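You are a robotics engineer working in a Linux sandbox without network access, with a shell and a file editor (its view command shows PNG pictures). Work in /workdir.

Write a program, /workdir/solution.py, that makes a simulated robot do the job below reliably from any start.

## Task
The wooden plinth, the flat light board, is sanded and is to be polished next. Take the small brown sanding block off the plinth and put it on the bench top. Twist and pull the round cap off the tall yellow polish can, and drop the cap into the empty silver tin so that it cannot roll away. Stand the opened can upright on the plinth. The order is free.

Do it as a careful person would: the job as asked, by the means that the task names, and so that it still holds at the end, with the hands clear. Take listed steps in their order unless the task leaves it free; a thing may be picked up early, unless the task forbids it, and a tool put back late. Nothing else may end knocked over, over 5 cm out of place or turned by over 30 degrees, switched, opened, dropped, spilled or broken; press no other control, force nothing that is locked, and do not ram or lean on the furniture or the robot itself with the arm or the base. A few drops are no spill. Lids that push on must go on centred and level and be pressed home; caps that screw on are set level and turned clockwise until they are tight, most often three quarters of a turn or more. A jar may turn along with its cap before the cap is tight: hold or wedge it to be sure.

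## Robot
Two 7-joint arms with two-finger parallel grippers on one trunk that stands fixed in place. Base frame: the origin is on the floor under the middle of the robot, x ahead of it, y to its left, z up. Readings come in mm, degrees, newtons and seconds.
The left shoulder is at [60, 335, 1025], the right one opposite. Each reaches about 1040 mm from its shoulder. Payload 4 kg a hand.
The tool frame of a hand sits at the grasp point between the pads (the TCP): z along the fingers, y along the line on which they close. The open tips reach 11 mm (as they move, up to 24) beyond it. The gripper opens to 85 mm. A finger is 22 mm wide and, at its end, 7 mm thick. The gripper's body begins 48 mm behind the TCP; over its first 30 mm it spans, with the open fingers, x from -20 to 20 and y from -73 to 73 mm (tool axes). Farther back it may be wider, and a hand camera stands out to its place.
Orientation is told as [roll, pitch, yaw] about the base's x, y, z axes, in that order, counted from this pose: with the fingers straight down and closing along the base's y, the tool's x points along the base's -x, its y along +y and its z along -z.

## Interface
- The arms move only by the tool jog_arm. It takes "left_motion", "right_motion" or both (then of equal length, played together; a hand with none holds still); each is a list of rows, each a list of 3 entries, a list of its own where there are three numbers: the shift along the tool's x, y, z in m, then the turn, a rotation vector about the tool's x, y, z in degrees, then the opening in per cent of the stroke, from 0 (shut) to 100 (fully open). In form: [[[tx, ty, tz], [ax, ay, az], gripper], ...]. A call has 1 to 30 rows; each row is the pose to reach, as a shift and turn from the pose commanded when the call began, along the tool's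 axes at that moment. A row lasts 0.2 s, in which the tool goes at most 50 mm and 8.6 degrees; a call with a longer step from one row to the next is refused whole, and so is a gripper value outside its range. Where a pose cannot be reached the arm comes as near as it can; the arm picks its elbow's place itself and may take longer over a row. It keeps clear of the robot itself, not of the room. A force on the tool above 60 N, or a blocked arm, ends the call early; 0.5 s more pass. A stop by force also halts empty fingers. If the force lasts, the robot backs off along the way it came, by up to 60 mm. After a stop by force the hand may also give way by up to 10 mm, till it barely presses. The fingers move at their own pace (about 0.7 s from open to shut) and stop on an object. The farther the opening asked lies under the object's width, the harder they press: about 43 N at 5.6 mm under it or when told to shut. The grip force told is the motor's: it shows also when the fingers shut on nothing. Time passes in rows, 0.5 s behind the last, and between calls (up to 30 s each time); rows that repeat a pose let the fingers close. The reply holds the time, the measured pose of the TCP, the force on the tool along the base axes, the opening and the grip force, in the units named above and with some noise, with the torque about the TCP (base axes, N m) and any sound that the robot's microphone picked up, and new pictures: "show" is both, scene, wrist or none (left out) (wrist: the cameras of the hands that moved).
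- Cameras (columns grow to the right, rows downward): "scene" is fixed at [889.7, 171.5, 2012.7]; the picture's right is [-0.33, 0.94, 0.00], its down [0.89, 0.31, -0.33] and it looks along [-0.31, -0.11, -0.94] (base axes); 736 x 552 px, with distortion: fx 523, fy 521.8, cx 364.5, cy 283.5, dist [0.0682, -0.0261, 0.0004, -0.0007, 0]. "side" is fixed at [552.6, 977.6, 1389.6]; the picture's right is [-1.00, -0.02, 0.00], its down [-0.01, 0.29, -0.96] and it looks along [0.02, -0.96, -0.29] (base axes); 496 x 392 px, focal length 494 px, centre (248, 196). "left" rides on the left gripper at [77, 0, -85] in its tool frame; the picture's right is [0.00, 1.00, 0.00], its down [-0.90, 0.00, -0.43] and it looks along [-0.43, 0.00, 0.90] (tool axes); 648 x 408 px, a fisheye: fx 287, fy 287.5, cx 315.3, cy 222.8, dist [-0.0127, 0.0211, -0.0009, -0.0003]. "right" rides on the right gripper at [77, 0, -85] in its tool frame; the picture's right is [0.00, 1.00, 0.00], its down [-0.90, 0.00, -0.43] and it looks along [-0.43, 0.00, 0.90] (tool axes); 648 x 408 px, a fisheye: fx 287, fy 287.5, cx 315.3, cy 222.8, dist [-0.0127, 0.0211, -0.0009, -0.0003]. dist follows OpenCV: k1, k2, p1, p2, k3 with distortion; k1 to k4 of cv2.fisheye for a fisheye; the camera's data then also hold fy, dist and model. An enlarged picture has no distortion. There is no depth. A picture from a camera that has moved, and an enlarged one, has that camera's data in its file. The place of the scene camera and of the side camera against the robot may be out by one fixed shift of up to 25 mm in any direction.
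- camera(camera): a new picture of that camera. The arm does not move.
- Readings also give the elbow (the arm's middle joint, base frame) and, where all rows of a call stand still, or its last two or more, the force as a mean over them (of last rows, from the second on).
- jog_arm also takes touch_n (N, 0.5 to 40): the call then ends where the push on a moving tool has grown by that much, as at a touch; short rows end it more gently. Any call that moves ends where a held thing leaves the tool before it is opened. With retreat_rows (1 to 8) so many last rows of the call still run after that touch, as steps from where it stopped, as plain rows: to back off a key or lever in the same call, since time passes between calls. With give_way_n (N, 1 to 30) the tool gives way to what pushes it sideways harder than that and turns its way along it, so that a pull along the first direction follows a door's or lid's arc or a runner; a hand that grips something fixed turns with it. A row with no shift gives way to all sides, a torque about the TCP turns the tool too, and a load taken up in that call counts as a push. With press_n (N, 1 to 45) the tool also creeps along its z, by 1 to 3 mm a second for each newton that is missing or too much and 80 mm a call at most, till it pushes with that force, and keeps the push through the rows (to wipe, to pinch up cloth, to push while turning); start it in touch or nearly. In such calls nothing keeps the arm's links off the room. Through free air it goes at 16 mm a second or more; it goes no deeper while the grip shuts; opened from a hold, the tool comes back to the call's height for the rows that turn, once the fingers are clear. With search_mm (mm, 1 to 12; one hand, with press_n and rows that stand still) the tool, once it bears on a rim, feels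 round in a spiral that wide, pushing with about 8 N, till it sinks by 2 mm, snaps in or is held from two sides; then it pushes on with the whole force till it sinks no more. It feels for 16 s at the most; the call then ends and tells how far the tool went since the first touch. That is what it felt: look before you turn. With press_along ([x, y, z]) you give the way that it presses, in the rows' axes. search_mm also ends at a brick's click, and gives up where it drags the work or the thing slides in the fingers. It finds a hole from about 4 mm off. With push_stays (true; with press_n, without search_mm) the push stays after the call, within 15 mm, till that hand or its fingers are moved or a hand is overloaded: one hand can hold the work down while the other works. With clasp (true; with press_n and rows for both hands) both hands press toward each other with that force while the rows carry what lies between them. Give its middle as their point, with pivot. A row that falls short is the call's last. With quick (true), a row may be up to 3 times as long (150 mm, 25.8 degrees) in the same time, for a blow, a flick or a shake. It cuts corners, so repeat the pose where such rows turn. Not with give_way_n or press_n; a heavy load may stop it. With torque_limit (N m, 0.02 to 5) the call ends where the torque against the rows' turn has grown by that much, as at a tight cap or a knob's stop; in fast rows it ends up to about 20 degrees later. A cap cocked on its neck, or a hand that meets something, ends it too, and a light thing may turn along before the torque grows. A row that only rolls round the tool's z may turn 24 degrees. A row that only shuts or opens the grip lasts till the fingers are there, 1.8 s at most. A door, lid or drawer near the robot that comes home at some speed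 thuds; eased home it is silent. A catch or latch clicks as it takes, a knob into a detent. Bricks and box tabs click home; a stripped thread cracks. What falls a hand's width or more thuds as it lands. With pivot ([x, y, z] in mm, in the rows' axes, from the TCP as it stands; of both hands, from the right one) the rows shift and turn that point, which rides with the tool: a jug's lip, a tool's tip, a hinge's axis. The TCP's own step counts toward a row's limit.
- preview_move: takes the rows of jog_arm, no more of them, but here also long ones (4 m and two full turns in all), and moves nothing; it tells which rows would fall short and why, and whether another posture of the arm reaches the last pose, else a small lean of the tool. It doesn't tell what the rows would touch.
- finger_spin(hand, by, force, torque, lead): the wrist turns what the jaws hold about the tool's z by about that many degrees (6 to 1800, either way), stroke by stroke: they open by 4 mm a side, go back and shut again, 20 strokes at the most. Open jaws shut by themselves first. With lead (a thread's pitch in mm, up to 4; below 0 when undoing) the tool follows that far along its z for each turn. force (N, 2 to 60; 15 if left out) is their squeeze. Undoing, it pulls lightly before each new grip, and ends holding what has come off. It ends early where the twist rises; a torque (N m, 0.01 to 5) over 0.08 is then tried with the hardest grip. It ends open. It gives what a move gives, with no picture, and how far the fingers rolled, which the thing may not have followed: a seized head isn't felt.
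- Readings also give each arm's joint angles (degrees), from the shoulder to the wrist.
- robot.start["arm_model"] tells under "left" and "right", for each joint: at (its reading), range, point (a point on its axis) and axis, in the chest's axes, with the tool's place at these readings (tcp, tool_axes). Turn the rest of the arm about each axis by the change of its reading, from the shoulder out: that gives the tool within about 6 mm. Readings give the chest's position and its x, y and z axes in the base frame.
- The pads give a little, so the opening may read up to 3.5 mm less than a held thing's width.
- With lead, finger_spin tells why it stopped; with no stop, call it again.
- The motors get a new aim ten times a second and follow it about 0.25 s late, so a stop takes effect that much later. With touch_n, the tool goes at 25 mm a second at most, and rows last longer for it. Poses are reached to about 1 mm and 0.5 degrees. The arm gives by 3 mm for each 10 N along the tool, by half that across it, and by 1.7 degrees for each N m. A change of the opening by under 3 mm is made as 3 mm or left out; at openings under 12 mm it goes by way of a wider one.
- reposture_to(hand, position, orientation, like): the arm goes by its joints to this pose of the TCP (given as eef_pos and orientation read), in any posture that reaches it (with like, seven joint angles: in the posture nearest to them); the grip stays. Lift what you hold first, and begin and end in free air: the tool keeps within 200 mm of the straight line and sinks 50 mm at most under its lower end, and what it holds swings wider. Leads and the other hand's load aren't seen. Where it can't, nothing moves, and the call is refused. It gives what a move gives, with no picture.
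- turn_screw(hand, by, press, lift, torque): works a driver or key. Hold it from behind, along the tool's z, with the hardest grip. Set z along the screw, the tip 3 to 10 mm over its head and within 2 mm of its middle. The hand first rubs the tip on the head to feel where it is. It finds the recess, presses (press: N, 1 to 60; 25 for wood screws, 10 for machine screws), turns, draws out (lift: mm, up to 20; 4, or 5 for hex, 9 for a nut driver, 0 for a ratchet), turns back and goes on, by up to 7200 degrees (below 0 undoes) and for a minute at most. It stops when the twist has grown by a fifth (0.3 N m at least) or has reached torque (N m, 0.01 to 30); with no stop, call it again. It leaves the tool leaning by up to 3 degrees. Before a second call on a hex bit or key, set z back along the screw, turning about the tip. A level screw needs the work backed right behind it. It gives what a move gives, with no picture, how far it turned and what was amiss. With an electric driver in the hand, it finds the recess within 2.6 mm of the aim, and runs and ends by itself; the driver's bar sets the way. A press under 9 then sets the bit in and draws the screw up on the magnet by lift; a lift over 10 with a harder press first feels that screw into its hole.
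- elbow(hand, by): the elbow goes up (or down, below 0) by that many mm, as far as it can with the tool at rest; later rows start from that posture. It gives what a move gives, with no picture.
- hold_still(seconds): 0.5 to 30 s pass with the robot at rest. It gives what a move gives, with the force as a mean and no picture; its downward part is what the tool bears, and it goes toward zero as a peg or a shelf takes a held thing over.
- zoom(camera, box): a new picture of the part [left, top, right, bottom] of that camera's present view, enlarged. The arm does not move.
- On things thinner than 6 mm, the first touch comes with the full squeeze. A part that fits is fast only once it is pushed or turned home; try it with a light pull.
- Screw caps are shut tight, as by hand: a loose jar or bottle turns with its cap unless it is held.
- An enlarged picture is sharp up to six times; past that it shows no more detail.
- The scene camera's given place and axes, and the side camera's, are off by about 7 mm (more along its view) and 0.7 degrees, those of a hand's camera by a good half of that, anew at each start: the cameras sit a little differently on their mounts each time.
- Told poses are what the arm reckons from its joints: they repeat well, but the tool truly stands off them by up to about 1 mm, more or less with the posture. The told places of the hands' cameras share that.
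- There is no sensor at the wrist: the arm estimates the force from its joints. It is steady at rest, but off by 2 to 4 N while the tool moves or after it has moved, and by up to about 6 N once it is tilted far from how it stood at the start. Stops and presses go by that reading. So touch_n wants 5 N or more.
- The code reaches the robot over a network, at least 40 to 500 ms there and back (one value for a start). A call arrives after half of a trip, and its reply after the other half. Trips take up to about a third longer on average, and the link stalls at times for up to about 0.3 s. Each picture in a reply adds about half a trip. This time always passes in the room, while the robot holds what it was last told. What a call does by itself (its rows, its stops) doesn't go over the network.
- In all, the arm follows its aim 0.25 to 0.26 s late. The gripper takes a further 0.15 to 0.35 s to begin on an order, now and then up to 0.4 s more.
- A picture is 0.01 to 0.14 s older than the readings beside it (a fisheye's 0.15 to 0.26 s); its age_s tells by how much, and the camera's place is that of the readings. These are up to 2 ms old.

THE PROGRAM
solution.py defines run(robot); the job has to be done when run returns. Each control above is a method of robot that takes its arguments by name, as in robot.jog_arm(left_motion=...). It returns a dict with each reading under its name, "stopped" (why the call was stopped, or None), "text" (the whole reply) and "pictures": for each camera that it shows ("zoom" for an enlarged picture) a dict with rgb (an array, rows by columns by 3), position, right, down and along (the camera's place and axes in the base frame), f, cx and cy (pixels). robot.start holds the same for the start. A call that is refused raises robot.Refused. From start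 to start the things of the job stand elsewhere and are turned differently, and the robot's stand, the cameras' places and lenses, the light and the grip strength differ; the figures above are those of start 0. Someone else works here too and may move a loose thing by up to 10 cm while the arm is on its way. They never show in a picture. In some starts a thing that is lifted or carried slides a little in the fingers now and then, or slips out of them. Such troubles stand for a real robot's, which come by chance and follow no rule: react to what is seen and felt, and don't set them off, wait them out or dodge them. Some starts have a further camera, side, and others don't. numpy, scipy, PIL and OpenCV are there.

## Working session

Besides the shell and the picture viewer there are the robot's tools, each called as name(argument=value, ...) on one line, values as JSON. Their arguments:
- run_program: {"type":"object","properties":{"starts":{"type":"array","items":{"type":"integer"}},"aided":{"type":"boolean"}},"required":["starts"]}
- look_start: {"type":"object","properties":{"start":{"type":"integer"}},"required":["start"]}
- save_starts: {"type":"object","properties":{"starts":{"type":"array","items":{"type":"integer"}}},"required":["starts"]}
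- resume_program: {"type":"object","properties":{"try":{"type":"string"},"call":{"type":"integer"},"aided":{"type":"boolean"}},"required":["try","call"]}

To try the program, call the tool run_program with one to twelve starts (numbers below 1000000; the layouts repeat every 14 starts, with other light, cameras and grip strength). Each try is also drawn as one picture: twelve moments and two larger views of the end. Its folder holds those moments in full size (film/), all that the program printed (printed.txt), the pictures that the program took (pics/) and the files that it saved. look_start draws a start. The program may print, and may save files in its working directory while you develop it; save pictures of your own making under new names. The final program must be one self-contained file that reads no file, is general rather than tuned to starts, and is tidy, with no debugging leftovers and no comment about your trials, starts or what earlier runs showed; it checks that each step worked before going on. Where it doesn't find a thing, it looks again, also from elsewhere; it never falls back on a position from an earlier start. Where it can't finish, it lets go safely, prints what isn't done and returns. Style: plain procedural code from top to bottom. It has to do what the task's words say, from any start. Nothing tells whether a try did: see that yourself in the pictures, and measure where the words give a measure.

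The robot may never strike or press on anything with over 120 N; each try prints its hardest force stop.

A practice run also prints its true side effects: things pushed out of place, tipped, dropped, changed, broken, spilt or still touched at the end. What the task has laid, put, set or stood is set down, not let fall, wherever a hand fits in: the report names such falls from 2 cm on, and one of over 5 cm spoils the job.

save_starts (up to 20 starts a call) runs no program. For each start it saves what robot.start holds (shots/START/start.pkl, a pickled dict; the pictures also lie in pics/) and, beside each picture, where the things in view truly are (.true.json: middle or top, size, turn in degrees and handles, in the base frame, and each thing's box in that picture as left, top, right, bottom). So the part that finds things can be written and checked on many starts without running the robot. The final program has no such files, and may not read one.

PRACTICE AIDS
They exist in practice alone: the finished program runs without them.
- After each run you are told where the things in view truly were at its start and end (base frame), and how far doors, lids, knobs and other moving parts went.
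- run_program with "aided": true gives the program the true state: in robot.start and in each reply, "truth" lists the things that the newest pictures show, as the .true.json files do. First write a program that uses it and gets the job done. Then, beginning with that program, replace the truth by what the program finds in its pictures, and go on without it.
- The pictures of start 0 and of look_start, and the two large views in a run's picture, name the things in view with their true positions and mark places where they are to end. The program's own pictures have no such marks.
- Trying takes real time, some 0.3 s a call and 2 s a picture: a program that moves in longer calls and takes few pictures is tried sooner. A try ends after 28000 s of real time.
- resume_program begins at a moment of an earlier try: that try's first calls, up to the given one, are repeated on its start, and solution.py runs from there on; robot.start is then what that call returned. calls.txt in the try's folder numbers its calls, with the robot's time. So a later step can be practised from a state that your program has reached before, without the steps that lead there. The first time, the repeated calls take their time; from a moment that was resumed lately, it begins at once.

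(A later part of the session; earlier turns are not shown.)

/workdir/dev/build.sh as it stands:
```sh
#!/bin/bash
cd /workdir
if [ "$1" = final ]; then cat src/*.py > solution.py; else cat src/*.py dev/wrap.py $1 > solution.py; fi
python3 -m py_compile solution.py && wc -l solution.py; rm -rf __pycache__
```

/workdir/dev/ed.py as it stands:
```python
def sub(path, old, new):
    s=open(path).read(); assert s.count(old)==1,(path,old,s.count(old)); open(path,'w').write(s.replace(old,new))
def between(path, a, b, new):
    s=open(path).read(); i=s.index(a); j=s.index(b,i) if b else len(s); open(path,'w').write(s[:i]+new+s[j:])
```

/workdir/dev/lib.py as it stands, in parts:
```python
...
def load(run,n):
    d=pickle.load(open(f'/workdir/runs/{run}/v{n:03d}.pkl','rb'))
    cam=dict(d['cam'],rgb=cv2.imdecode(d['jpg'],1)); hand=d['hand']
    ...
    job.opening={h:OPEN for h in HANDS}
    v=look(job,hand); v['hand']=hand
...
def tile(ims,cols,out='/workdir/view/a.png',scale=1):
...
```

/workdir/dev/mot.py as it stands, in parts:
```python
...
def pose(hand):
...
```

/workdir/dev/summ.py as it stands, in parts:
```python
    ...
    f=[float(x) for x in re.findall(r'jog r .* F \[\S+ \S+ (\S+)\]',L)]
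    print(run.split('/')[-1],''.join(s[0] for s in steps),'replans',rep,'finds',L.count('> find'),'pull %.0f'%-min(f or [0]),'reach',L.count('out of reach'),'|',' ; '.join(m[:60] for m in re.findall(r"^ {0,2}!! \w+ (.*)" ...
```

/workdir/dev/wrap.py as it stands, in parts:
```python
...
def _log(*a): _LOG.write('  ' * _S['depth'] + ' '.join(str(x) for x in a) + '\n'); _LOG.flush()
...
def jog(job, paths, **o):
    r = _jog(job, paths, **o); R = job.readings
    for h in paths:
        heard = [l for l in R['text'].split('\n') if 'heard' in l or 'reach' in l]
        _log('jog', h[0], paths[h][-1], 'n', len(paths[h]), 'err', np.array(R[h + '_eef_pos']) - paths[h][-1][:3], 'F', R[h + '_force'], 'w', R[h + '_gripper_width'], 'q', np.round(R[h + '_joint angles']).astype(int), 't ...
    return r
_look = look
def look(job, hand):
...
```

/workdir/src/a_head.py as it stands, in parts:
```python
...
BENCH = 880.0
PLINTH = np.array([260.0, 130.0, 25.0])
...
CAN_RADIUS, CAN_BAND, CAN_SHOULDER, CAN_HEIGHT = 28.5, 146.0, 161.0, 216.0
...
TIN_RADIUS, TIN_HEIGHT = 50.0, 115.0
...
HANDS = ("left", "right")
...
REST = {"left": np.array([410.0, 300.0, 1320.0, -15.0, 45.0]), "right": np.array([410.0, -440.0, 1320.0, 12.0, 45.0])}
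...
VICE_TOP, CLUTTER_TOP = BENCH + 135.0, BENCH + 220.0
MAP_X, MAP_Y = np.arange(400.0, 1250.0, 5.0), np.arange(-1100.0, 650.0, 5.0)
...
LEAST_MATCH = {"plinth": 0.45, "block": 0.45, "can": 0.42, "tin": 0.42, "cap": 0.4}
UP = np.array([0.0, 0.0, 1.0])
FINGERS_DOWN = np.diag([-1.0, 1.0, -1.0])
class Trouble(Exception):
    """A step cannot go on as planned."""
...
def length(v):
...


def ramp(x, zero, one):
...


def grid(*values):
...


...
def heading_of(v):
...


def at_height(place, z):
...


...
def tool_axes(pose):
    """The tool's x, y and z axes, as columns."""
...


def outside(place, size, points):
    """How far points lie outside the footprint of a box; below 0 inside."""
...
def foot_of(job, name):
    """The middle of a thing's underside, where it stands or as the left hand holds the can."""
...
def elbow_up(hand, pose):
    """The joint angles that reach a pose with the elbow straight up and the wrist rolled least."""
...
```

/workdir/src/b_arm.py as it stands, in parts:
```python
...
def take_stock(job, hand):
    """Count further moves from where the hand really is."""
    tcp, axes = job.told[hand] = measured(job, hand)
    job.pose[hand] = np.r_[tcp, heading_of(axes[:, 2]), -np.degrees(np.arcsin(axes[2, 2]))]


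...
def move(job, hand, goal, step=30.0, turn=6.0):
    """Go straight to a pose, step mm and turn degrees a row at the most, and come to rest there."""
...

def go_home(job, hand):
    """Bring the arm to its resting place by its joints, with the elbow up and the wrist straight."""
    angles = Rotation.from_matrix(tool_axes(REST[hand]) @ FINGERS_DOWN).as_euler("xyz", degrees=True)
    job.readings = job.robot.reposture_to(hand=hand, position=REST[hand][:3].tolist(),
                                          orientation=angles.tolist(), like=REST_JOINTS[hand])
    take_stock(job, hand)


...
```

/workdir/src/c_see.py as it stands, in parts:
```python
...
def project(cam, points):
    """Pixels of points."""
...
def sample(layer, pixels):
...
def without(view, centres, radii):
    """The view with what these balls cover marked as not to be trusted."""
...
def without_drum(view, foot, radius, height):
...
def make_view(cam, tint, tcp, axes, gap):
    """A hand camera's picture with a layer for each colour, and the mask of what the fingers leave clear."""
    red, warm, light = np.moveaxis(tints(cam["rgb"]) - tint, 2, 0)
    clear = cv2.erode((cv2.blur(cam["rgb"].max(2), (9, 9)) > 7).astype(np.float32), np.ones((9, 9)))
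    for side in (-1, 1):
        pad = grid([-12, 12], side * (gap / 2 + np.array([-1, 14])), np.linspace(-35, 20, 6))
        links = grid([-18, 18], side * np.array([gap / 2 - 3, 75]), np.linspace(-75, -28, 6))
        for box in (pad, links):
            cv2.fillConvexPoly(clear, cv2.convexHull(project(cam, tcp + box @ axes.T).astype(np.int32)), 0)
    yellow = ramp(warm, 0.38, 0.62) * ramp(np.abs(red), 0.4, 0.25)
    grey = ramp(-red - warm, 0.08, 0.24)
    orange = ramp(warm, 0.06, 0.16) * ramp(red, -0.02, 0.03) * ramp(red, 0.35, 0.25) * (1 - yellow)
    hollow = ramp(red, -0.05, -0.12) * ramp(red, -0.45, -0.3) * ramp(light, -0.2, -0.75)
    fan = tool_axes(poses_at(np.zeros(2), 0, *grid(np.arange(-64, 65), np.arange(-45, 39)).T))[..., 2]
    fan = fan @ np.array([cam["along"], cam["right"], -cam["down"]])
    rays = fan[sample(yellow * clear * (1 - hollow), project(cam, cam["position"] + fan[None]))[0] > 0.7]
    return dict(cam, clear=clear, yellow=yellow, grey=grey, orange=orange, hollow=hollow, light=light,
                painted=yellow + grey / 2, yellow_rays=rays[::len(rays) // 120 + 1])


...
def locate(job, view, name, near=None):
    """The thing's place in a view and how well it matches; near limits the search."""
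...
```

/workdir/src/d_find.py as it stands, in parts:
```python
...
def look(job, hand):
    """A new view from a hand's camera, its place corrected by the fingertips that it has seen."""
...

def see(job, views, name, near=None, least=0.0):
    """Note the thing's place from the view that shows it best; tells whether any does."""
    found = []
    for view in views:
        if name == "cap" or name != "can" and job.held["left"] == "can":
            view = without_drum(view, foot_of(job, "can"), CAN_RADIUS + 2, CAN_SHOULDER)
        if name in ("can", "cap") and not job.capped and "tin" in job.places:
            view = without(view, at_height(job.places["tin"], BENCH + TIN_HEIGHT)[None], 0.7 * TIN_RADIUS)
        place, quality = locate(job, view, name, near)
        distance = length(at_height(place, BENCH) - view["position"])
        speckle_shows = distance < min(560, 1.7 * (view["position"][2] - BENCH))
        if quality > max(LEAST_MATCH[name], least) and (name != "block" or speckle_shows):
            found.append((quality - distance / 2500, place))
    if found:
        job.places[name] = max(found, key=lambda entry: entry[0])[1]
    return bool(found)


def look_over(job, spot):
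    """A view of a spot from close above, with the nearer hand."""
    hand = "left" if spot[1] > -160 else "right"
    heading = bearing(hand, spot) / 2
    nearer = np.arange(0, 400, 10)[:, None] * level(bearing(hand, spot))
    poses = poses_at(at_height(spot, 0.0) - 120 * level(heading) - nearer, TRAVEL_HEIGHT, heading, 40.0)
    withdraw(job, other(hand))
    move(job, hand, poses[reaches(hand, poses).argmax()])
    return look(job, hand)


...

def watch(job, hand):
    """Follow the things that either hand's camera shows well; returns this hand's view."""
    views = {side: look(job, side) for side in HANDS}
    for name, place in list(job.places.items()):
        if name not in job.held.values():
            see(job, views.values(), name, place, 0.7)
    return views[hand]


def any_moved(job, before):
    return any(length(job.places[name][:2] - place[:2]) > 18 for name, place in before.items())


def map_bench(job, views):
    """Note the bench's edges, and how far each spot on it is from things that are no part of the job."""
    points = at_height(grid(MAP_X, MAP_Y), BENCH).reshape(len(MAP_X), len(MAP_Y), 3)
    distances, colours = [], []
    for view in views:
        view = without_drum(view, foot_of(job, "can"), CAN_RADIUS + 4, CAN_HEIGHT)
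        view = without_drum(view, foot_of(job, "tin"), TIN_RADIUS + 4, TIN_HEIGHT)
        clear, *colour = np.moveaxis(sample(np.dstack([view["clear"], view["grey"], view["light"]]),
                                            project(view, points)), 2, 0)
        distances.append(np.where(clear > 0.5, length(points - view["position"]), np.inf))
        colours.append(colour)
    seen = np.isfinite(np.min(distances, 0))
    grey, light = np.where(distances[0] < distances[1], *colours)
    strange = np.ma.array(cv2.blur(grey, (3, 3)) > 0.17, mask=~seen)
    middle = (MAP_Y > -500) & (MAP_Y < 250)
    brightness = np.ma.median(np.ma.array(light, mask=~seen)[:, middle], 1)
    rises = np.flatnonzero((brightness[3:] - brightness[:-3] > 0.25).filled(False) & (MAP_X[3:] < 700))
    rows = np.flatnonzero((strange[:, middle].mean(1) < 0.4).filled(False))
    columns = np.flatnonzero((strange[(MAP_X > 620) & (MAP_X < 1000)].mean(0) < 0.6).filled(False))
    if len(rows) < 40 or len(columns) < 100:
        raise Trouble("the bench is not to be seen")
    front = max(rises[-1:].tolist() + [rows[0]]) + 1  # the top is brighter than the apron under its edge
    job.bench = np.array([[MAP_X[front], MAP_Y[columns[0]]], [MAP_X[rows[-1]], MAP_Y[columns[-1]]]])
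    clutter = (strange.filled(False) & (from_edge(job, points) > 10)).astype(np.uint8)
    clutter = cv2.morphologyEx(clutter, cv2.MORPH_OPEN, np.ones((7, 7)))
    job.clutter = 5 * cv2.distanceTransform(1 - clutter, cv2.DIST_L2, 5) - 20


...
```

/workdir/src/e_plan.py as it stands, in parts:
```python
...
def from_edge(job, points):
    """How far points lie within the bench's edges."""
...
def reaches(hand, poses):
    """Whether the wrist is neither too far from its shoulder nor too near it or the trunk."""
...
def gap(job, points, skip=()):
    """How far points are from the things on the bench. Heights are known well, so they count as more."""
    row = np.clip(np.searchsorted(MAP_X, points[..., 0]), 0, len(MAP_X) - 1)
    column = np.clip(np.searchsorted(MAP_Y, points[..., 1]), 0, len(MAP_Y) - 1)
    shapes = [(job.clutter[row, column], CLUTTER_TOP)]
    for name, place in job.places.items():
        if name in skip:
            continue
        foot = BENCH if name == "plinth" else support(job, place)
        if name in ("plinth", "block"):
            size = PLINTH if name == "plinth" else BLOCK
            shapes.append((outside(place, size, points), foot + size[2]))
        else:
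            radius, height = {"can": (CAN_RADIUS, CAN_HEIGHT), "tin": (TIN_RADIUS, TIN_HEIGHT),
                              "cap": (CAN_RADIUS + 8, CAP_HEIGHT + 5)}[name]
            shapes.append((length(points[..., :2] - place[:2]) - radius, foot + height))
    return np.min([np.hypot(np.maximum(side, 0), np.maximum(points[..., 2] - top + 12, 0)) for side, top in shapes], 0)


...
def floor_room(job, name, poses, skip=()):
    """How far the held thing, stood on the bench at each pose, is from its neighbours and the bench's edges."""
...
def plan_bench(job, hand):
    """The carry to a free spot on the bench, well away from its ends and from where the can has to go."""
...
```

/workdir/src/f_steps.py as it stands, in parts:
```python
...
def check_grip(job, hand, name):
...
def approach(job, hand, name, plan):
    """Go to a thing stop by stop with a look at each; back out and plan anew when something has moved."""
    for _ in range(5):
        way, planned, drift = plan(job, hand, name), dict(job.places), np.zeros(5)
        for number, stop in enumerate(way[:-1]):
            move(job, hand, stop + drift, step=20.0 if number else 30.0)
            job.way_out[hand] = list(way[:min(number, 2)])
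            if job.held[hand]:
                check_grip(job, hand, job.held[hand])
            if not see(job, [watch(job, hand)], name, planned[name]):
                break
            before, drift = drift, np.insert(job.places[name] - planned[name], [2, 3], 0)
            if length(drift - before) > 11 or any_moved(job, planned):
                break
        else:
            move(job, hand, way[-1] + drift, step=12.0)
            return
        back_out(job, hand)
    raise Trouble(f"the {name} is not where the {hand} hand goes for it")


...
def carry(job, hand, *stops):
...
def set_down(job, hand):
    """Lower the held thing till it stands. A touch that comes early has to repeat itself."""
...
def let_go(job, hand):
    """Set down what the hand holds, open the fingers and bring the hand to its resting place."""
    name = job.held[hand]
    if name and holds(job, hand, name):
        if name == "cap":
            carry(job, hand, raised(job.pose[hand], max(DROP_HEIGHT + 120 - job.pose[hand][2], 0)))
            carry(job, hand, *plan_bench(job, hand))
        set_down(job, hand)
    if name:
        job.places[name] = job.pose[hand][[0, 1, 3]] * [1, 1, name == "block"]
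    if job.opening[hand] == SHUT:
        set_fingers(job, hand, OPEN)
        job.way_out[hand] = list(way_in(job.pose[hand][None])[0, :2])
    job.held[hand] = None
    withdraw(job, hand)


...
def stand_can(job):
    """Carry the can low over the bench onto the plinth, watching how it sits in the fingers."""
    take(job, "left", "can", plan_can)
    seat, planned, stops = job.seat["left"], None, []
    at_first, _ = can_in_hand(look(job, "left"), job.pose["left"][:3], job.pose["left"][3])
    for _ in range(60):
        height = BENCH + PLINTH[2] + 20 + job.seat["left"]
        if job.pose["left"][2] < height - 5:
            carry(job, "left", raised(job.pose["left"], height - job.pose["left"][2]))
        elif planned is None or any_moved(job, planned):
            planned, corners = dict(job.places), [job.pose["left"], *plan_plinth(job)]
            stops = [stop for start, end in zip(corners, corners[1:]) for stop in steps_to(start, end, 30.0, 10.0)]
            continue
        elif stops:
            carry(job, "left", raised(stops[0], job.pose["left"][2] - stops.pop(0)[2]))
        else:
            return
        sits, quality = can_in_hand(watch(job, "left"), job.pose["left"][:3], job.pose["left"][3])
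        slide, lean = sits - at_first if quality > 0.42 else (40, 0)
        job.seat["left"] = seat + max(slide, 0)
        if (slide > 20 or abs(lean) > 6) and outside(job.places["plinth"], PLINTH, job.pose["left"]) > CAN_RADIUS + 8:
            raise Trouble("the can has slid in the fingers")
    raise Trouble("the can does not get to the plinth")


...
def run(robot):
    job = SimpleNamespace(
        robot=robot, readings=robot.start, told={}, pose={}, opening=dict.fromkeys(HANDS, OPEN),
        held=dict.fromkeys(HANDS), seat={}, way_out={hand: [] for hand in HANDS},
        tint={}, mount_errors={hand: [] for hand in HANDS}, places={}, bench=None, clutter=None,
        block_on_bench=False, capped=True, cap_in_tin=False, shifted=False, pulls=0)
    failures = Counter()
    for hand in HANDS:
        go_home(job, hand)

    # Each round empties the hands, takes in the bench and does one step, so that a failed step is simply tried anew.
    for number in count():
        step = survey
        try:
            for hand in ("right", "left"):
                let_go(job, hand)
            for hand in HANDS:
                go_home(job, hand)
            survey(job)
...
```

```bash
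cd /workdir && python3 - <<'E'
import sys; sys.path.insert(0,'dev')
from ed import *
between('src/b_arm.py','def go_home',None,'''def swing_to(job, hand, pose):
    """Bring the empty hand to a pose high over the bench by the arm's joints, so that the elbow ends up on top."""
    angles = Rotation.from_matrix(tool_axes(pose) @ FINGERS_DOWN).as_euler("xyz", degrees=True)
    try:
        job.readings = job.robot.reposture_to(hand=hand, position=pose[:3].tolist(), orientation=angles.tolist(),
                                              like=elbow_up(hand, pose).tolist())
    except job.robot.Refused:
        return move(job, hand, pose)
    take_stock(job, hand)
    if length(job.pose[hand] - pose) > 8:
        raise Trouble(f"the {hand} hand does not get to {pose[:3].round()}")


def back_out(job, hand):
    """Leave by the way the hand came in."""
    while job.way_out[hand]:
        move(job, hand, job.way_out[hand].pop(), step=20.0)


def withdraw(job, hand):
    """Bring the empty hand to its resting place."""
    back_out(job, hand)
    if length(job.pose[hand] - REST[hand]) > 8:
        swing_to(job, hand, REST[hand])
''')
sub('src/d_find.py','    move(job, hand, poses[reaches(hand, poses).argmax()])','    swing_to(job, hand, poses[reaches(hand, poses).argmax()])')
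sub('src/f_steps.py','''        for number, stop in enumerate(way[:-1]):
            move(job, hand, stop + drift, step=20.0 if number else 30.0)
            job.way_out[hand] = list(way[:min(number, 2)])
            if job.held[hand]:
                check_grip(job, hand, job.held[hand])
''','''        for number, stop in enumerate(way[:-1]):
            job.way_out[hand] = list(way[:min(number, 2)])
            if job.held[hand]:
                carry(job, hand, stop + drift)
            elif number:
                move(job, hand, stop + drift, step=20.0)
            else:
                swing_to(job, hand, stop)
''')
sub('src/f_steps.py','''    for hand in HANDS:
        go_home(job, hand)

''','''    for hand in HANDS:
        take_stock(job, hand)

''')
sub('src/f_steps.py','''            for hand in HANDS:
                go_home(job, hand)
''','')
sub('src/f_steps.py','abs(lean) > 6','abs(lean) > 10')
# --- moves told from errors of far views
between('src/d_find.py','def see(','def look_over','''def sighting(job, views, name, near, least):
    """The thing's place from the view that shows it best, and how far off that may be; None if no view does."""
    found = []
    for view in views:
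        if name == "cap" or name != "can" and job.held["left"] == "can":
            view = without_drum(view, foot_of(job, "can"), CAN_RADIUS + 2, CAN_SHOULDER)
        if name in ("can", "cap") and not job.capped and "tin" in job.places:
            view = without(view, at_height(job.places["tin"], BENCH + TIN_HEIGHT)[None], 0.7 * TIN_RADIUS)
        place, quality = locate(job, view, name, near)
        distance, height = length(at_height(place, BENCH) - view["position"]), view["position"][2] - BENCH
        speckle_shows = distance < min(560, 1.7 * height)
        if quality > max(LEAST_MATCH[name], least) and (name != "block" or speckle_shows):
            found.append((quality - distance / 2500, place, 6 + 0.012 * distance ** 2 / height))
    return max(found, key=lambda entry: entry[0])[1:] if found else None


def see(job, views, name, near=None, least=0.0):
    """Note the thing's place; tells whether it is seen."""
    found = sighting(job, views, name, near, least)
    if found:
        job.places[name], job.doubt[name] = found
    return bool(found)


''')
between('src/d_find.py','def watch(','def any_moved','''def watch(job, hand):
    """Follow the things that either hand's camera shows well; returns this hand's view.

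    A place is changed where it is seen better than before, or too far off for an error of sight.
    """
    views = {side: look(job, side) for side in HANDS}
    for name, before in list(job.places.items()):
        found = name not in job.held.values() and sighting(job, views.values(), name, before, 0.7)
        if found and found[1] < max(job.doubt[name], length(found[0][:2] - before[:2]) - job.doubt[name] / 2):
            job.places[name], job.doubt[name] = found
    return views[hand]


''')
sub('src/f_steps.py','places={}, bench=None','places={}, doubt={}, bench=None')
sub('src/f_steps.py','''        job.places[name] = job.pose[hand][[0, 1, 3]] * [1, 1, name == "block"]
''','''        job.places[name], job.doubt[name] = job.pose[hand][[0, 1, 3]] * [1, 1, name == "block"], 10.0
''')
# --- the vice
sub('src/c_see.py','''    return dict(cam, clear=clear, yellow=yellow, grey=grey, orange=orange, hollow=hollow, light=light,
                painted=yellow + grey / 2, yellow_rays=rays[::len(rays) // 120 + 1])''','''    return dict(cam, clear=clear, yellow=yellow, grey=grey, orange=orange, hollow=hollow, light=light,
                blue=ramp(warm, -0.35, -0.5), painted=yellow + grey / 2, yellow_rays=rays[::len(rays) // 120 + 1])''')
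sub('src/d_find.py','''        clear, *colour = np.moveaxis(sample(np.dstack([view["clear"], view["grey"], view["light"]]),
                                            project(view, points)), 2, 0)
''','''        clear, *colour = [sample(view[layer], project(view, points)) for layer in ("clear", "grey", "blue", "light")]
''')
sub('src/d_find.py','grey, light = np.where','grey, blue, light = np.where')
sub('src/d_find.py','''    job.clutter = 5 * cv2.distanceTransform(1 - clutter, cv2.DIST_L2, 5) - 20
''','''    vice = clutter * cv2.dilate(cv2.erode((blue > 0.5).astype(np.uint8), np.ones((3, 3))), np.ones((19, 19)))
    job.clutter = [(5 * cv2.distanceTransform(1 - mask, cv2.DIST_L2, 5) - margin, top)
                   for mask, margin, top in ((vice, 0, VICE_TOP), (clutter - vice, 20, CLUTTER_TOP))]
''')
sub('src/e_plan.py','shapes = [(job.clutter[row, column], CLUTTER_TOP)]','shapes = [(distances[row, column], top) for distances, top in job.clutter]')
sub('dev/lib.py','cap_in_tin=False,','cap_in_tin=False,doubt={},')
E
cat > dev/t_map.py <<'E'
import sys; sys.path.insert(0,'/workdir/dev')
from lib import *
ims=[]
for run in sorted(glob.glob('/workdir/runs/010_*')):
    run=run.split('/')[-1]
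    job,v1=load(run,1); job,v2=load(run,2); job.places={}
    for n in ('plinth','can','tin'): see(job,[v1,v2],n)
    map_bench(job,[v1,v2])
    im=np.dstack([(job.clutter[1][0]<=0)*255,0*job.clutter[0][0]+60*(from_edge(job,grid(MAP_X,MAP_Y)).reshape(len(MAP_X),-1)>0),(job.clutter[0][0]<=0)*255]).astype(np.uint8)
    ims.append(np.ascontiguousarray(im[::-1,::-1]))
tile(ims,4)
E
python3 dev/t_map.py
```

```text
(no output)
```

View /workdir/view/a.png

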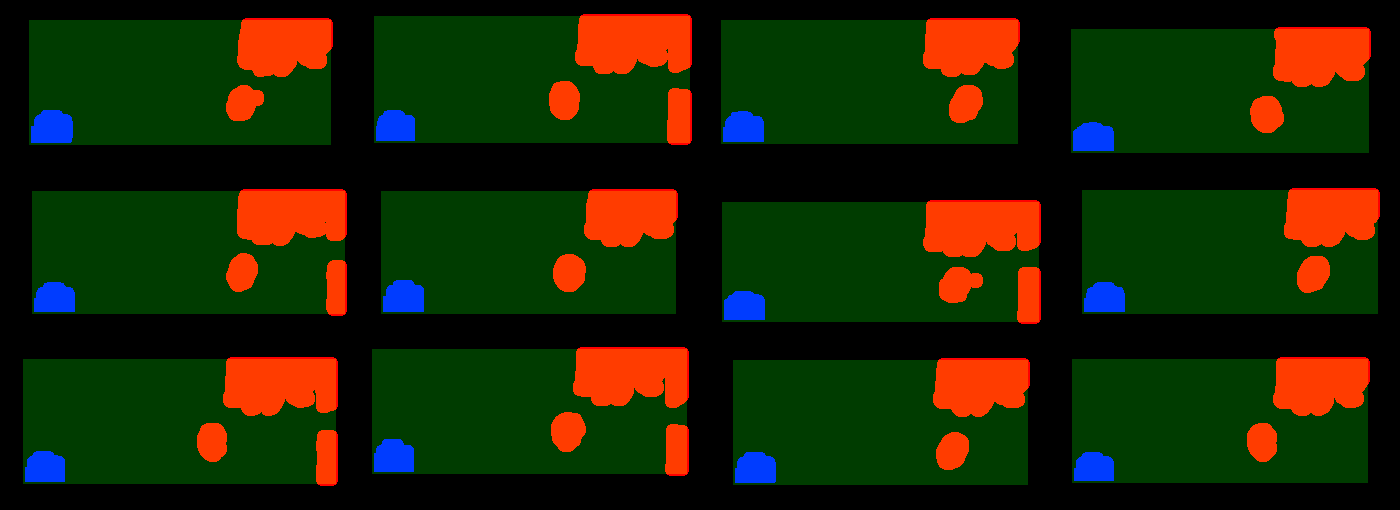

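```bash
cd /workdir && python3 - <<'E'
import sys; sys.path.insert(0,'dev')
from ed import *
sub('src/b_arm.py','''    job.pose[hand] = np.r_[tcp, heading_of(axes[:, 2]), -np.degrees(np.arcsin(axes[2, 2]))]''','''    job.pose[hand] = np.r_[tcp, heading_of(np.cross(UP, axes[:, 1])), np.degrees(np.arctan2(-axes[2, 2], axes[2, 0]))]''')
open('src/e_plan.py','a').write('''

def off_edge(job, hand):
    """The nearest pose at which the held can is wholly over the plinth or wholly beside it."""
    poses = job.pose[hand] + np.pad(grid(*[np.arange(-70, 71, 5)] * 2), ((0, 0), (0, 3)))
    good = np.abs(outside(job.places["plinth"], PLINTH, poses)) > CAN_RADIUS + 4
    good &= reaches(hand, poses) & (floor_room(job, "can", poses, ("plinth",)) > 0)
    return poses[(length(poses - job.pose[hand]) + 1000 * ~good).argmin()]
''')
sub('src/f_steps.py','''            carry(job, hand, *plan_bench(job, hand))
        set_down(job, hand)
''','''            carry(job, hand, *plan_bench(job, hand))
        if name == "can" and abs(outside(job.places["plinth"], PLINTH, job.pose[hand])) < CAN_RADIUS:
            carry(job, hand, off_edge(job, hand))
        set_down(job, hand)
''')
s=open('dev/wrap.py').read()
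s=s.replace("_look = look","""_swing = swing_to
def swing_to(job, hand, pose):
    _swing(job, hand, pose); R = job.readings
    _log('swing', hand[0], pose, 'q', np.round(R[hand + '_joint angles']).astype(int), 'like', elbow_up(hand, pose).round().astype(int), 't', R['clock'], R['stopped'] or '')
_look = look""").replace("'t', R['clock'], r or '', *heard)","'el', round(R[h + '_elbow'][2]), 't', R['clock'], r or '', *heard)")
open('dev/wrap.py','w').write(s)
s=open('dev/summ.py').read()
s=s.replace("""'|',' ; '""","""'elbow',min(map(int,re.findall(r' el (\\d+)',L)),default=0),'t',re.findall(r' t ([\\d.]+)',L)[-1],'|',' ; '""")
open('dev/summ.py','w').write(s)
E
dev/build.sh
```

```text
1158 solution.py
```

run_program(starts=[29,32,39,40,41,43,31,33,36], aided=true)

```text
start 29: the program ran to its end; ended at 271 s after 208 calls; force stops 0; side effects: none; picture: runs/011_start29/film.png
truly, at the start (base frame, mm): small sanding block middle [820.0, 231.0, 920.0], turned -180.0 degrees; side bench top top [838.0, -320.0, 880.0], turned -90.0 degrees; furniture polish can middle [845.0, 106.0, 977.0], turned -114.0 degrees; lid middle [845.0, 106.0, 1070.0], turned -114.0 degrees; quench tin middle [669.0, -223.0, 937.0], turned 178.0 degrees; wooden plinth middle [820.0, 231.0, 892.0], turned -180.0 degrees; vice screw bar middle [458.0, 420.0, 926.0], turned to -0.0 degrees (shut 0.0, open 200.0); vice jaw middle [533.0, 420.0, 950.0], slid to -0.0 (shut 0.0, open 80.0)
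truly, at the end (base frame, mm): small sanding block middle [711.0, 76.0, 895.0], turned -180.0 degrees; side bench top top [838.0, -320.0, 880.0], turned -90.0 degrees; furniture polish can middle [821.0, 228.0, 1002.0], turned -91.0 degrees; lid middle [666.0, -212.0, 910.0], turned -95.0 degrees; quench tin middle [669.0, -223.0, 937.0], turned 178.0 degrees; wooden plinth middle [820.0, 231.0, 892.0], turned 180.0 degrees; vice jaw middle [533.0, 420.0, 950.0], slid to -0.0 (shut 0.0, open 80.0); vice screw bar middle [458.0, 420.0, 926.0], turned to -0.0 degrees (shut 0.0, open 200.0); water jug middle [678.0, -429.0, 985.0], turned -150.0 degrees
truly, parts that move: vice screw bar turns from 0 (shut) to 200 (open) degrees: -0 at the start, -0 to -0 on the way, -0 at the end; vice jaw slides from 0 (shut) to 80 (open) mm: -0 at the start, -0 to -0 on the way, -0 at the end; left side bench drawer slides from 0 (shut) to 385 (open) mm: 0 at the start, 0 to 0 on the way, 0 at the end; right side bench drawer slides from 0 (shut) to 385 (open) mm: 0 at the start, 0 to 0 on the way, 0 at the end
Done: the block is on the bench top
Done: the cap is off the can
Done: the cap is in the tin
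Done: the can stands on the plinth

start 32: the program ran to its end; ended at 274 s after 194 calls; force stops 0; side effects: none; picture: runs/011_start32/film.png
truly, at the start (base frame, mm): small sanding block middle [770.0, 214.0, 920.0], turned 180.0 degrees; side bench top top [788.0, -320.0, 880.0], turned -90.0 degrees; furniture polish can middle [742.0, 56.0, 977.0], turned 13.0 degrees; lid middle [742.0, 56.0, 1070.0], turned 13.0 degrees; quench tin middle [617.0, -252.0, 937.0], turned 53.0 degrees; wooden plinth middle [770.0, 214.0, 892.0], turned 180.0 degrees; vice screw bar middle [408.0, 420.0, 926.0], turned to -0.0 degrees (shut 0.0, open 200.0); vice jaw middle [483.0, 420.0, 950.0], slid to -0.0 (shut 0.0, open 80.0)
truly, at the end (base frame, mm): small sanding block middle [558.0, 185.0, 895.0], turned 131.0 degrees; side bench top top [788.0, -320.0, 880.0], turned -90.0 degrees; furniture polish can middle [775.0, 213.0, 1002.0], turned 29.0 degrees; lid middle [623.0, -267.0, 910.0], turned 26.0 degrees; quench tin middle [617.0, -252.0, 937.0], turned 53.0 degrees; wooden plinth middle [770.0, 214.0, 892.0], turned 180.0 degrees; vice jaw middle [483.0, 420.0, 950.0], slid to -0.0 (shut 0.0, open 80.0); vice screw bar middle [408.0, 420.0, 926.0], turned to -0.0 degrees (shut 0.0, open 200.0); water jug middle [628.0, -446.0, 985.0], turned -150.0 degrees
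truly, parts that move: vice screw bar turns from 0 (shut) to 200 (open) degrees: -0 at the start, -0 to -0 on the way, -0 at the end; vice jaw slides from 0 (shut) to 80 (open) mm: -0 at the start, -0 to -0 on the way, -0 at the end
Done: the block is on the bench top
Done: the cap is off the can
Done: the cap is in the tin
Done: the can stands on the plinth

start 39: the program ran to its end; ended at 668 s after 403 calls; force stops 0; side effects: none; picture: runs/011_start39/film.png
truly, at the start (base frame, mm): small sanding block middle [820.0, 232.0, 920.0], turned 180.0 degrees; side bench top top [838.0, -320.0, 880.0], turned -90.0 degrees; furniture polish can middle [855.0, -40.0, 977.0], turned 120.0 degrees; lid middle [855.0, -40.0, 1070.0], turned 120.0 degrees; quench tin middle [685.0, -173.0, 937.0], turned -34.0 degrees; wooden plinth middle [820.0, 232.0, 892.0], turned 180.0 degrees; vice screw bar middle [458.0, 420.0, 926.0], turned to -0.0 degrees (shut 0.0, open 200.0); vice jaw middle [533.0, 420.0, 950.0], slid to -0.0 (shut 0.0, open 80.0)
truly, at the end (base frame, mm): small sanding block middle [739.0, 81.0, 895.0], turned -179.0 degrees; side bench top top [838.0, -320.0, 880.0], turned -90.0 degrees; furniture polish can middle [591.0, -77.0, 977.0], turned 85.0 degrees; lid middle [686.0, -167.0, 910.0], turned 143.0 degrees; quench tin middle [685.0, -173.0, 937.0], turned -34.0 degrees; wooden plinth middle [820.0, 232.0, 892.0], turned 180.0 degrees; vice jaw middle [533.0, 420.0, 950.0], slid to -0.0 (shut 0.0, open 80.0); vice screw bar middle [458.0, 420.0, 926.0], turned to -0.0 degrees (shut 0.0, open 200.0); water jug middle [678.0, -428.0, 985.0], turned -150.0 degrees
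truly, parts that move: vice screw bar turns from 0 (shut) to 200 (open) degrees: -0 at the start, -0 to -0 on the way, -0 at the end; vice jaw slides from 0 (shut) to 80 (open) mm: -0 at the start, -0 to -0 on the way, -0 at the end
stand_can: the can is not where the left hand goes for it
stand_can: the can is not where the left hand goes for it
stand_can: the can is not where the left hand goes for it
stand_can: the can is not where the left hand goes for it
stand_can: the can is not where the left hand goes for it
Done: the block is on the bench top
Done: the cap is off the can
Done: the cap is in the tin
NOT done: the can stands on the plinth

start 40: the program ran to its end; ended at 417 s after 270 calls; force stops 0; side effects: none; picture: runs/011_start40/film.png
truly, at the start (base frame, mm): small sanding block middle [870.0, 212.0, 920.0], turned 180.0 degrees; side bench top top [888.0, -320.0, 880.0], turned -90.0 degrees; furniture polish can middle [667.0, -19.0, 977.0], turned -54.0 degrees; lid middle [667.0, -19.0, 1070.0], turned -54.0 degrees; quench tin middle [930.0, -274.0, 937.0], turned 111.0 degrees; wooden plinth middle [870.0, 212.0, 892.0], turned 180.0 degrees; vice screw bar middle [508.0, 420.0, 926.0], turned to -0.0 degrees (shut 0.0, open 200.0); vice jaw middle [583.0, 420.0, 950.0], slid to -0.0 (shut 0.0, open 80.0)
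truly, at the end (base frame, mm): small sanding block middle [875.0, 61.0, 895.0], turned 155.0 degrees; side bench top top [888.0, -320.0, 880.0], turned -90.0 degrees; furniture polish can middle [873.0, 211.0, 1002.0], turned -17.0 degrees; lid middle [937.0, -287.0, 910.0], turned -24.0 degrees; quench tin middle [930.0, -275.0, 937.0], turned 111.0 degrees; wooden plinth middle [870.0, 212.0, 892.0], turned 180.0 degrees; vice screw bar middle [508.0, 420.0, 926.0], turned to -0.0 degrees (shut 0.0, open 200.0); vice jaw middle [583.0, 420.0, 950.0], slid to -0.0 (shut 0.0, open 80.0)
truly, parts that move: vice screw bar turns from 0 (shut) to 200 (open) degrees: -0 at the start, -0 to -0 on the way, -0 at the end; vice jaw slides from 0 (shut) to 80 (open) mm: -0 at the start, -0 to -0 on the way, -0 at the end; bench grinder wheels turns from 0 (shut) to 180 (open) degrees: 0 at the start, 0 to 0 on the way, 0 at the end; bench grinder switch turns from -7 (shut) to 7 (open) degrees: -7 at the start, -7 to -7 on the way, -7 at the end
stand_can: the can has slid in the fingers
stand_can: the can has slid in the fingers
Done: the block is on the bench top
Done: the cap is off the can
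Done: the cap is in the tin
Done: the can stands on the plinth

start 41: the program ran to its end; ended at 284 s after 208 calls; force stops 0; side effects: none; picture: runs/011_start41/film.png
truly, at the start (base frame, mm): small sanding block middle [785.0, 50.0, 920.0], turned 180.0 degrees; side bench top top [838.0, -370.0, 880.0], turned -90.0 degrees; furniture polish can middle [756.0, -323.0, 977.0], turned 92.0 degrees; lid middle [756.0, -323.0, 1070.0], turned 92.0 degrees; quench tin middle [622.0, -244.0, 937.0], turned 108.0 degrees; wooden plinth middle [785.0, 50.0, 892.0], turned 180.0 degrees; vice jaw middle [533.0, 370.0, 950.0], slid to -0.0 (shut 0.0, open 80.0); vice screw bar middle [458.0, 370.0, 926.0], turned to -0.0 degrees (shut 0.0, open 200.0)
truly, at the end (base frame, mm): small sanding block middle [860.0, 205.0, 895.0], turned 180.0 degrees; side bench top top [838.0, -370.0, 880.0], turned -90.0 degrees; furniture polish can middle [774.0, 49.0, 1002.0], turned 132.0 degrees; lid middle [614.0, -234.0, 910.0], turned 156.0 degrees; quench tin middle [622.0, -244.0, 937.0], turned 108.0 degrees; wooden plinth middle [785.0, 50.0, 892.0], turned 180.0 degrees; vice jaw middle [533.0, 370.0, 950.0], slid to -0.0 (shut 0.0, open 80.0); vice screw bar middle [458.0, 370.0, 926.0], turned to -0.0 degrees (shut 0.0, open 200.0)
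truly, parts that move: vice jaw slides from 0 (shut) to 80 (open) mm: -0 at the start, -0 to -0 on the way, -0 at the end; vice screw bar turns from 0 (shut) to 200 (open) degrees: -0 at the start, -0 to -0 on the way, -0 at the end; bench grinder switch turns from -7 (shut) to 7 (open) degrees: -7 at the start, -7 to -7 on the way, -7 at the end; bench grinder wheels turns from 0 (shut) to 180 (open) degrees: 0 at the start, 0 to 0 on the way, 0 at the end
Done: the block is on the bench top
Done: the cap is off the can
Done: the cap is in the tin
Done: the can stands on the plinth

start 43: the program ran to its end; ended at 289 s after 209 calls; force stops 0; side effects: none; picture: runs/011_start43/film.png
truly, at the start (base frame, mm): small sanding block middle [820.0, 231.0, 920.0], turned -180.0 degrees; side bench top top [838.0, -320.0, 880.0], turned -90.0 degrees; furniture polish can middle [845.0, 106.0, 977.0], turned -114.0 degrees; lid middle [845.0, 106.0, 1070.0], turned -114.0 degrees; quench tin middle [669.0, -223.0, 937.0], turned 178.0 degrees; wooden plinth middle [820.0, 231.0, 892.0], turned -180.0 degrees; vice screw bar middle [458.0, 420.0, 926.0], turned to -0.0 degrees (shut 0.0, open 200.0); vice jaw middle [533.0, 420.0, 950.0], slid to -0.0 (shut 0.0, open 80.0)
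truly, at the end (base frame, mm): small sanding block middle [708.0, 80.0, 895.0], turned -180.0 degrees; side bench top top [838.0, -320.0, 880.0], turned -90.0 degrees; furniture polish can middle [821.0, 226.0, 1002.0], turned -86.0 degrees; lid middle [671.0, -210.0, 910.0], turned -94.0 degrees; quench tin middle [669.0, -223.0, 937.0], turned 178.0 degrees; wooden plinth middle [820.0, 231.0, 892.0], turned 180.0 degrees; vice jaw middle [533.0, 420.0, 950.0], slid to -0.0 (shut 0.0, open 80.0); vice screw bar middle [458.0, 420.0, 926.0], turned to -0.0 degrees (shut 0.0, open 200.0); water jug middle [678.0, -429.0, 985.0], turned -150.0 degrees
truly, parts that move: vice screw bar turns from 0 (shut) to 200 (open) degrees: -0 at the start, -0 to -0 on the way, -0 at the end; vice jaw slides from 0 (shut) to 80 (open) mm: -0 at the start, -0 to -0 on the way, -0 at the end
Done: the block is on the bench top
Done: the cap is off the can
Done: the cap is in the tin
Done: the can stands on the plinth

start 31: the program ran to its end; ended at 221 s after 161 calls; force stops 0; side effects: none; picture: runs/011_start31/film.png
truly, at the start (base frame, mm): small sanding block middle [820.0, -52.0, 920.0], turned -180.0 degrees; side bench top top [838.0, -320.0, 880.0], turned -90.0 degrees; furniture polish can middle [613.0, -252.0, 977.0], turned 76.0 degrees; lid middle [613.0, -252.0, 1070.0], turned 76.0 degrees; quench tin middle [711.0, -404.0, 937.0], turned 51.0 degrees; wooden plinth middle [820.0, -52.0, 892.0], turned -180.0 degrees; vice screw bar middle [458.0, 420.0, 926.0], turned to -0.0 degrees (shut 0.0, open 200.0); vice jaw middle [533.0, 420.0, 950.0], slid to -0.0 (shut 0.0, open 80.0)
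truly, at the end (base frame, mm): small sanding block middle [726.0, 121.0, 895.0], turned -179.0 degrees; side bench top top [838.0, -320.0, 880.0], turned -90.0 degrees; furniture polish can middle [824.0, -55.0, 1002.0], turned 106.0 degrees; lid middle [708.0, -395.0, 910.0], turned 129.0 degrees; quench tin middle [711.0, -404.0, 937.0], turned 51.0 degrees; wooden plinth middle [820.0, -52.0, 892.0], turned 180.0 degrees; vice jaw middle [533.0, 420.0, 950.0], slid to -0.0 (shut 0.0, open 80.0); vice screw bar middle [458.0, 420.0, 926.0], turned to -0.0 degrees (shut 0.0, open 200.0)
truly, parts that move: vice screw bar turns from 0 (shut) to 200 (open) degrees: -0 at the start, -0 to -0 on the way, -0 at the end; vice jaw slides from 0 (shut) to 80 (open) mm: -0 at the start, -0 to -0 on the way, -0 at the end; bench grinder switch turns from -7 (shut) to 7 (open) degrees: -7 at the start, -7 to -7 on the way, -7 at the end; bench grinder wheels turns from 0 (shut) to 180 (open) degrees: 0 at the start, 0 to 0 on the way, 0 at the end
Done: the block is on the bench top
Done: the cap is off the can
Done: the cap is in the tin
Done: the can stands on the plinth

start 33: the program ran to its end; ended at 392 s after 302 calls; force stops 0; side effects: none; picture: runs/011_start33/film.png
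truly, at the start (base frame, mm): small sanding block middle [870.0, -34.0, 920.0], turned 180.0 degrees; side bench top top [888.0, -320.0, 880.0], turned -90.0 degrees; furniture polish can middle [609.0, -110.0, 977.0], turned 13.0 degrees; lid middle [609.0, -110.0, 1070.0], turned 13.0 degrees; quench tin middle [669.0, -494.0, 937.0], turned 61.0 degrees; wooden plinth middle [870.0, -34.0, 892.0], turned 180.0 degrees
truly, at the end (base frame, mm): small sanding block middle [919.0, -226.0, 895.0], turned 180.0 degrees; side bench top top [888.0, -320.0, 880.0], turned -90.0 degrees; furniture polish can middle [876.0, -37.0, 1002.0], turned 35.0 degrees; lid middle [662.0, -489.0, 910.0], turned 32.0 degrees; quench tin middle [669.0, -494.0, 937.0], turned 61.0 degrees; wooden plinth middle [870.0, -34.0, 892.0], turned 180.0 degrees; vice screw bar middle [508.0, 420.0, 926.0], turned to -0.0 degrees (shut 0.0, open 200.0); vice jaw middle [583.0, 420.0, 950.0], slid to -0.0 (shut 0.0, open 80.0)
truly, parts that move: vice screw bar turns from 0 (shut) to 200 (open) degrees: -0 at the start, -0 to -0 on the way, -0 at the end; vice jaw slides from 0 (shut) to 80 (open) mm: -0 at the start, -0 to -0 on the way, -0 at the end; left side bench drawer slides from 0 (shut) to 385 (open) mm: 0 at the start, 0 to 0 on the way, 0 at the end; right side bench drawer slides from 0 (shut) to 385 (open) mm: 0 at the start, 0 to 0 on the way, 0 at the end; bench grinder switch turns from -7 (shut) to 7 (open) degrees: -7 at the start, -7 to -7 on the way, -7 at the end; bench grinder wheels turns from 0 (shut) to 180 (open) degrees: 0 at the start, 0 to 0 on the way, 0 at the end
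stand_can: the can is not where the left hand goes for it
stand_can: the can is not where the left hand goes for it
Done: the block is on the bench top
Done: the cap is off the can
Done: the cap is in the tin
Done: the can stands on the plinth

start 36: the program ran to its end; ended at 245 s after 168 calls; force stops 0; side effects: none; picture: runs/011_start36/film.png
truly, at the start (base frame, mm): small sanding block middle [878.0, 50.0, 920.0], turned -180.0 degrees; side bench top top [838.0, -370.0, 880.0], turned -90.0 degrees; furniture polish can middle [645.0, -86.0, 977.0], turned -96.0 degrees; lid middle [645.0, -86.0, 1070.0], turned -96.0 degrees; quench tin middle [811.0, -336.0, 937.0], turned 128.0 degrees; wooden plinth middle [878.0, 50.0, 892.0], turned -180.0 degrees; vice screw bar middle [458.0, 370.0, 926.0], turned to -0.0 degrees (shut 0.0, open 200.0); vice jaw middle [533.0, 370.0, 950.0], slid to -0.0 (shut 0.0, open 80.0)
truly, at the end (base frame, mm): small sanding block middle [949.0, 221.0, 895.0], turned -178.0 degrees; side bench top top [838.0, -370.0, 880.0], turned -90.0 degrees; furniture polish can middle [875.0, 50.0, 1002.0], turned -66.0 degrees; lid middle [819.0, -334.0, 910.0], turned -56.0 degrees; quench tin middle [811.0, -336.0, 937.0], turned 128.0 degrees; wooden plinth middle [878.0, 50.0, 892.0], turned -180.0 degrees; vice jaw middle [533.0, 370.0, 950.0], slid to -0.0 (shut 0.0, open 80.0); vice screw bar middle [458.0, 370.0, 926.0], turned to -0.0 degrees (shut 0.0, open 200.0)
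truly, parts that move: vice screw bar turns from 0 (shut) to 200 (open) degrees: -0 at the start, -0 to -0 on the way, -0 at the end; vice jaw slides from 0 (shut) to 80 (open) mm: -0 at the start, -0 to -0 on the way, -0 at the end; bench grinder wheels turns from 0 (shut) to 180 (open) degrees: 0 at the start, 0 to 0 on the way, 0 at the end; bench grinder switch turns from -7 (shut) to 7 (open) degrees: -7 at the start, -7 to -7 on the way, -7 at the end
Done: the block is on the bench top
Done: the cap is off the can
Done: the cap is in the tin
Done: the can stands on the plinth
```

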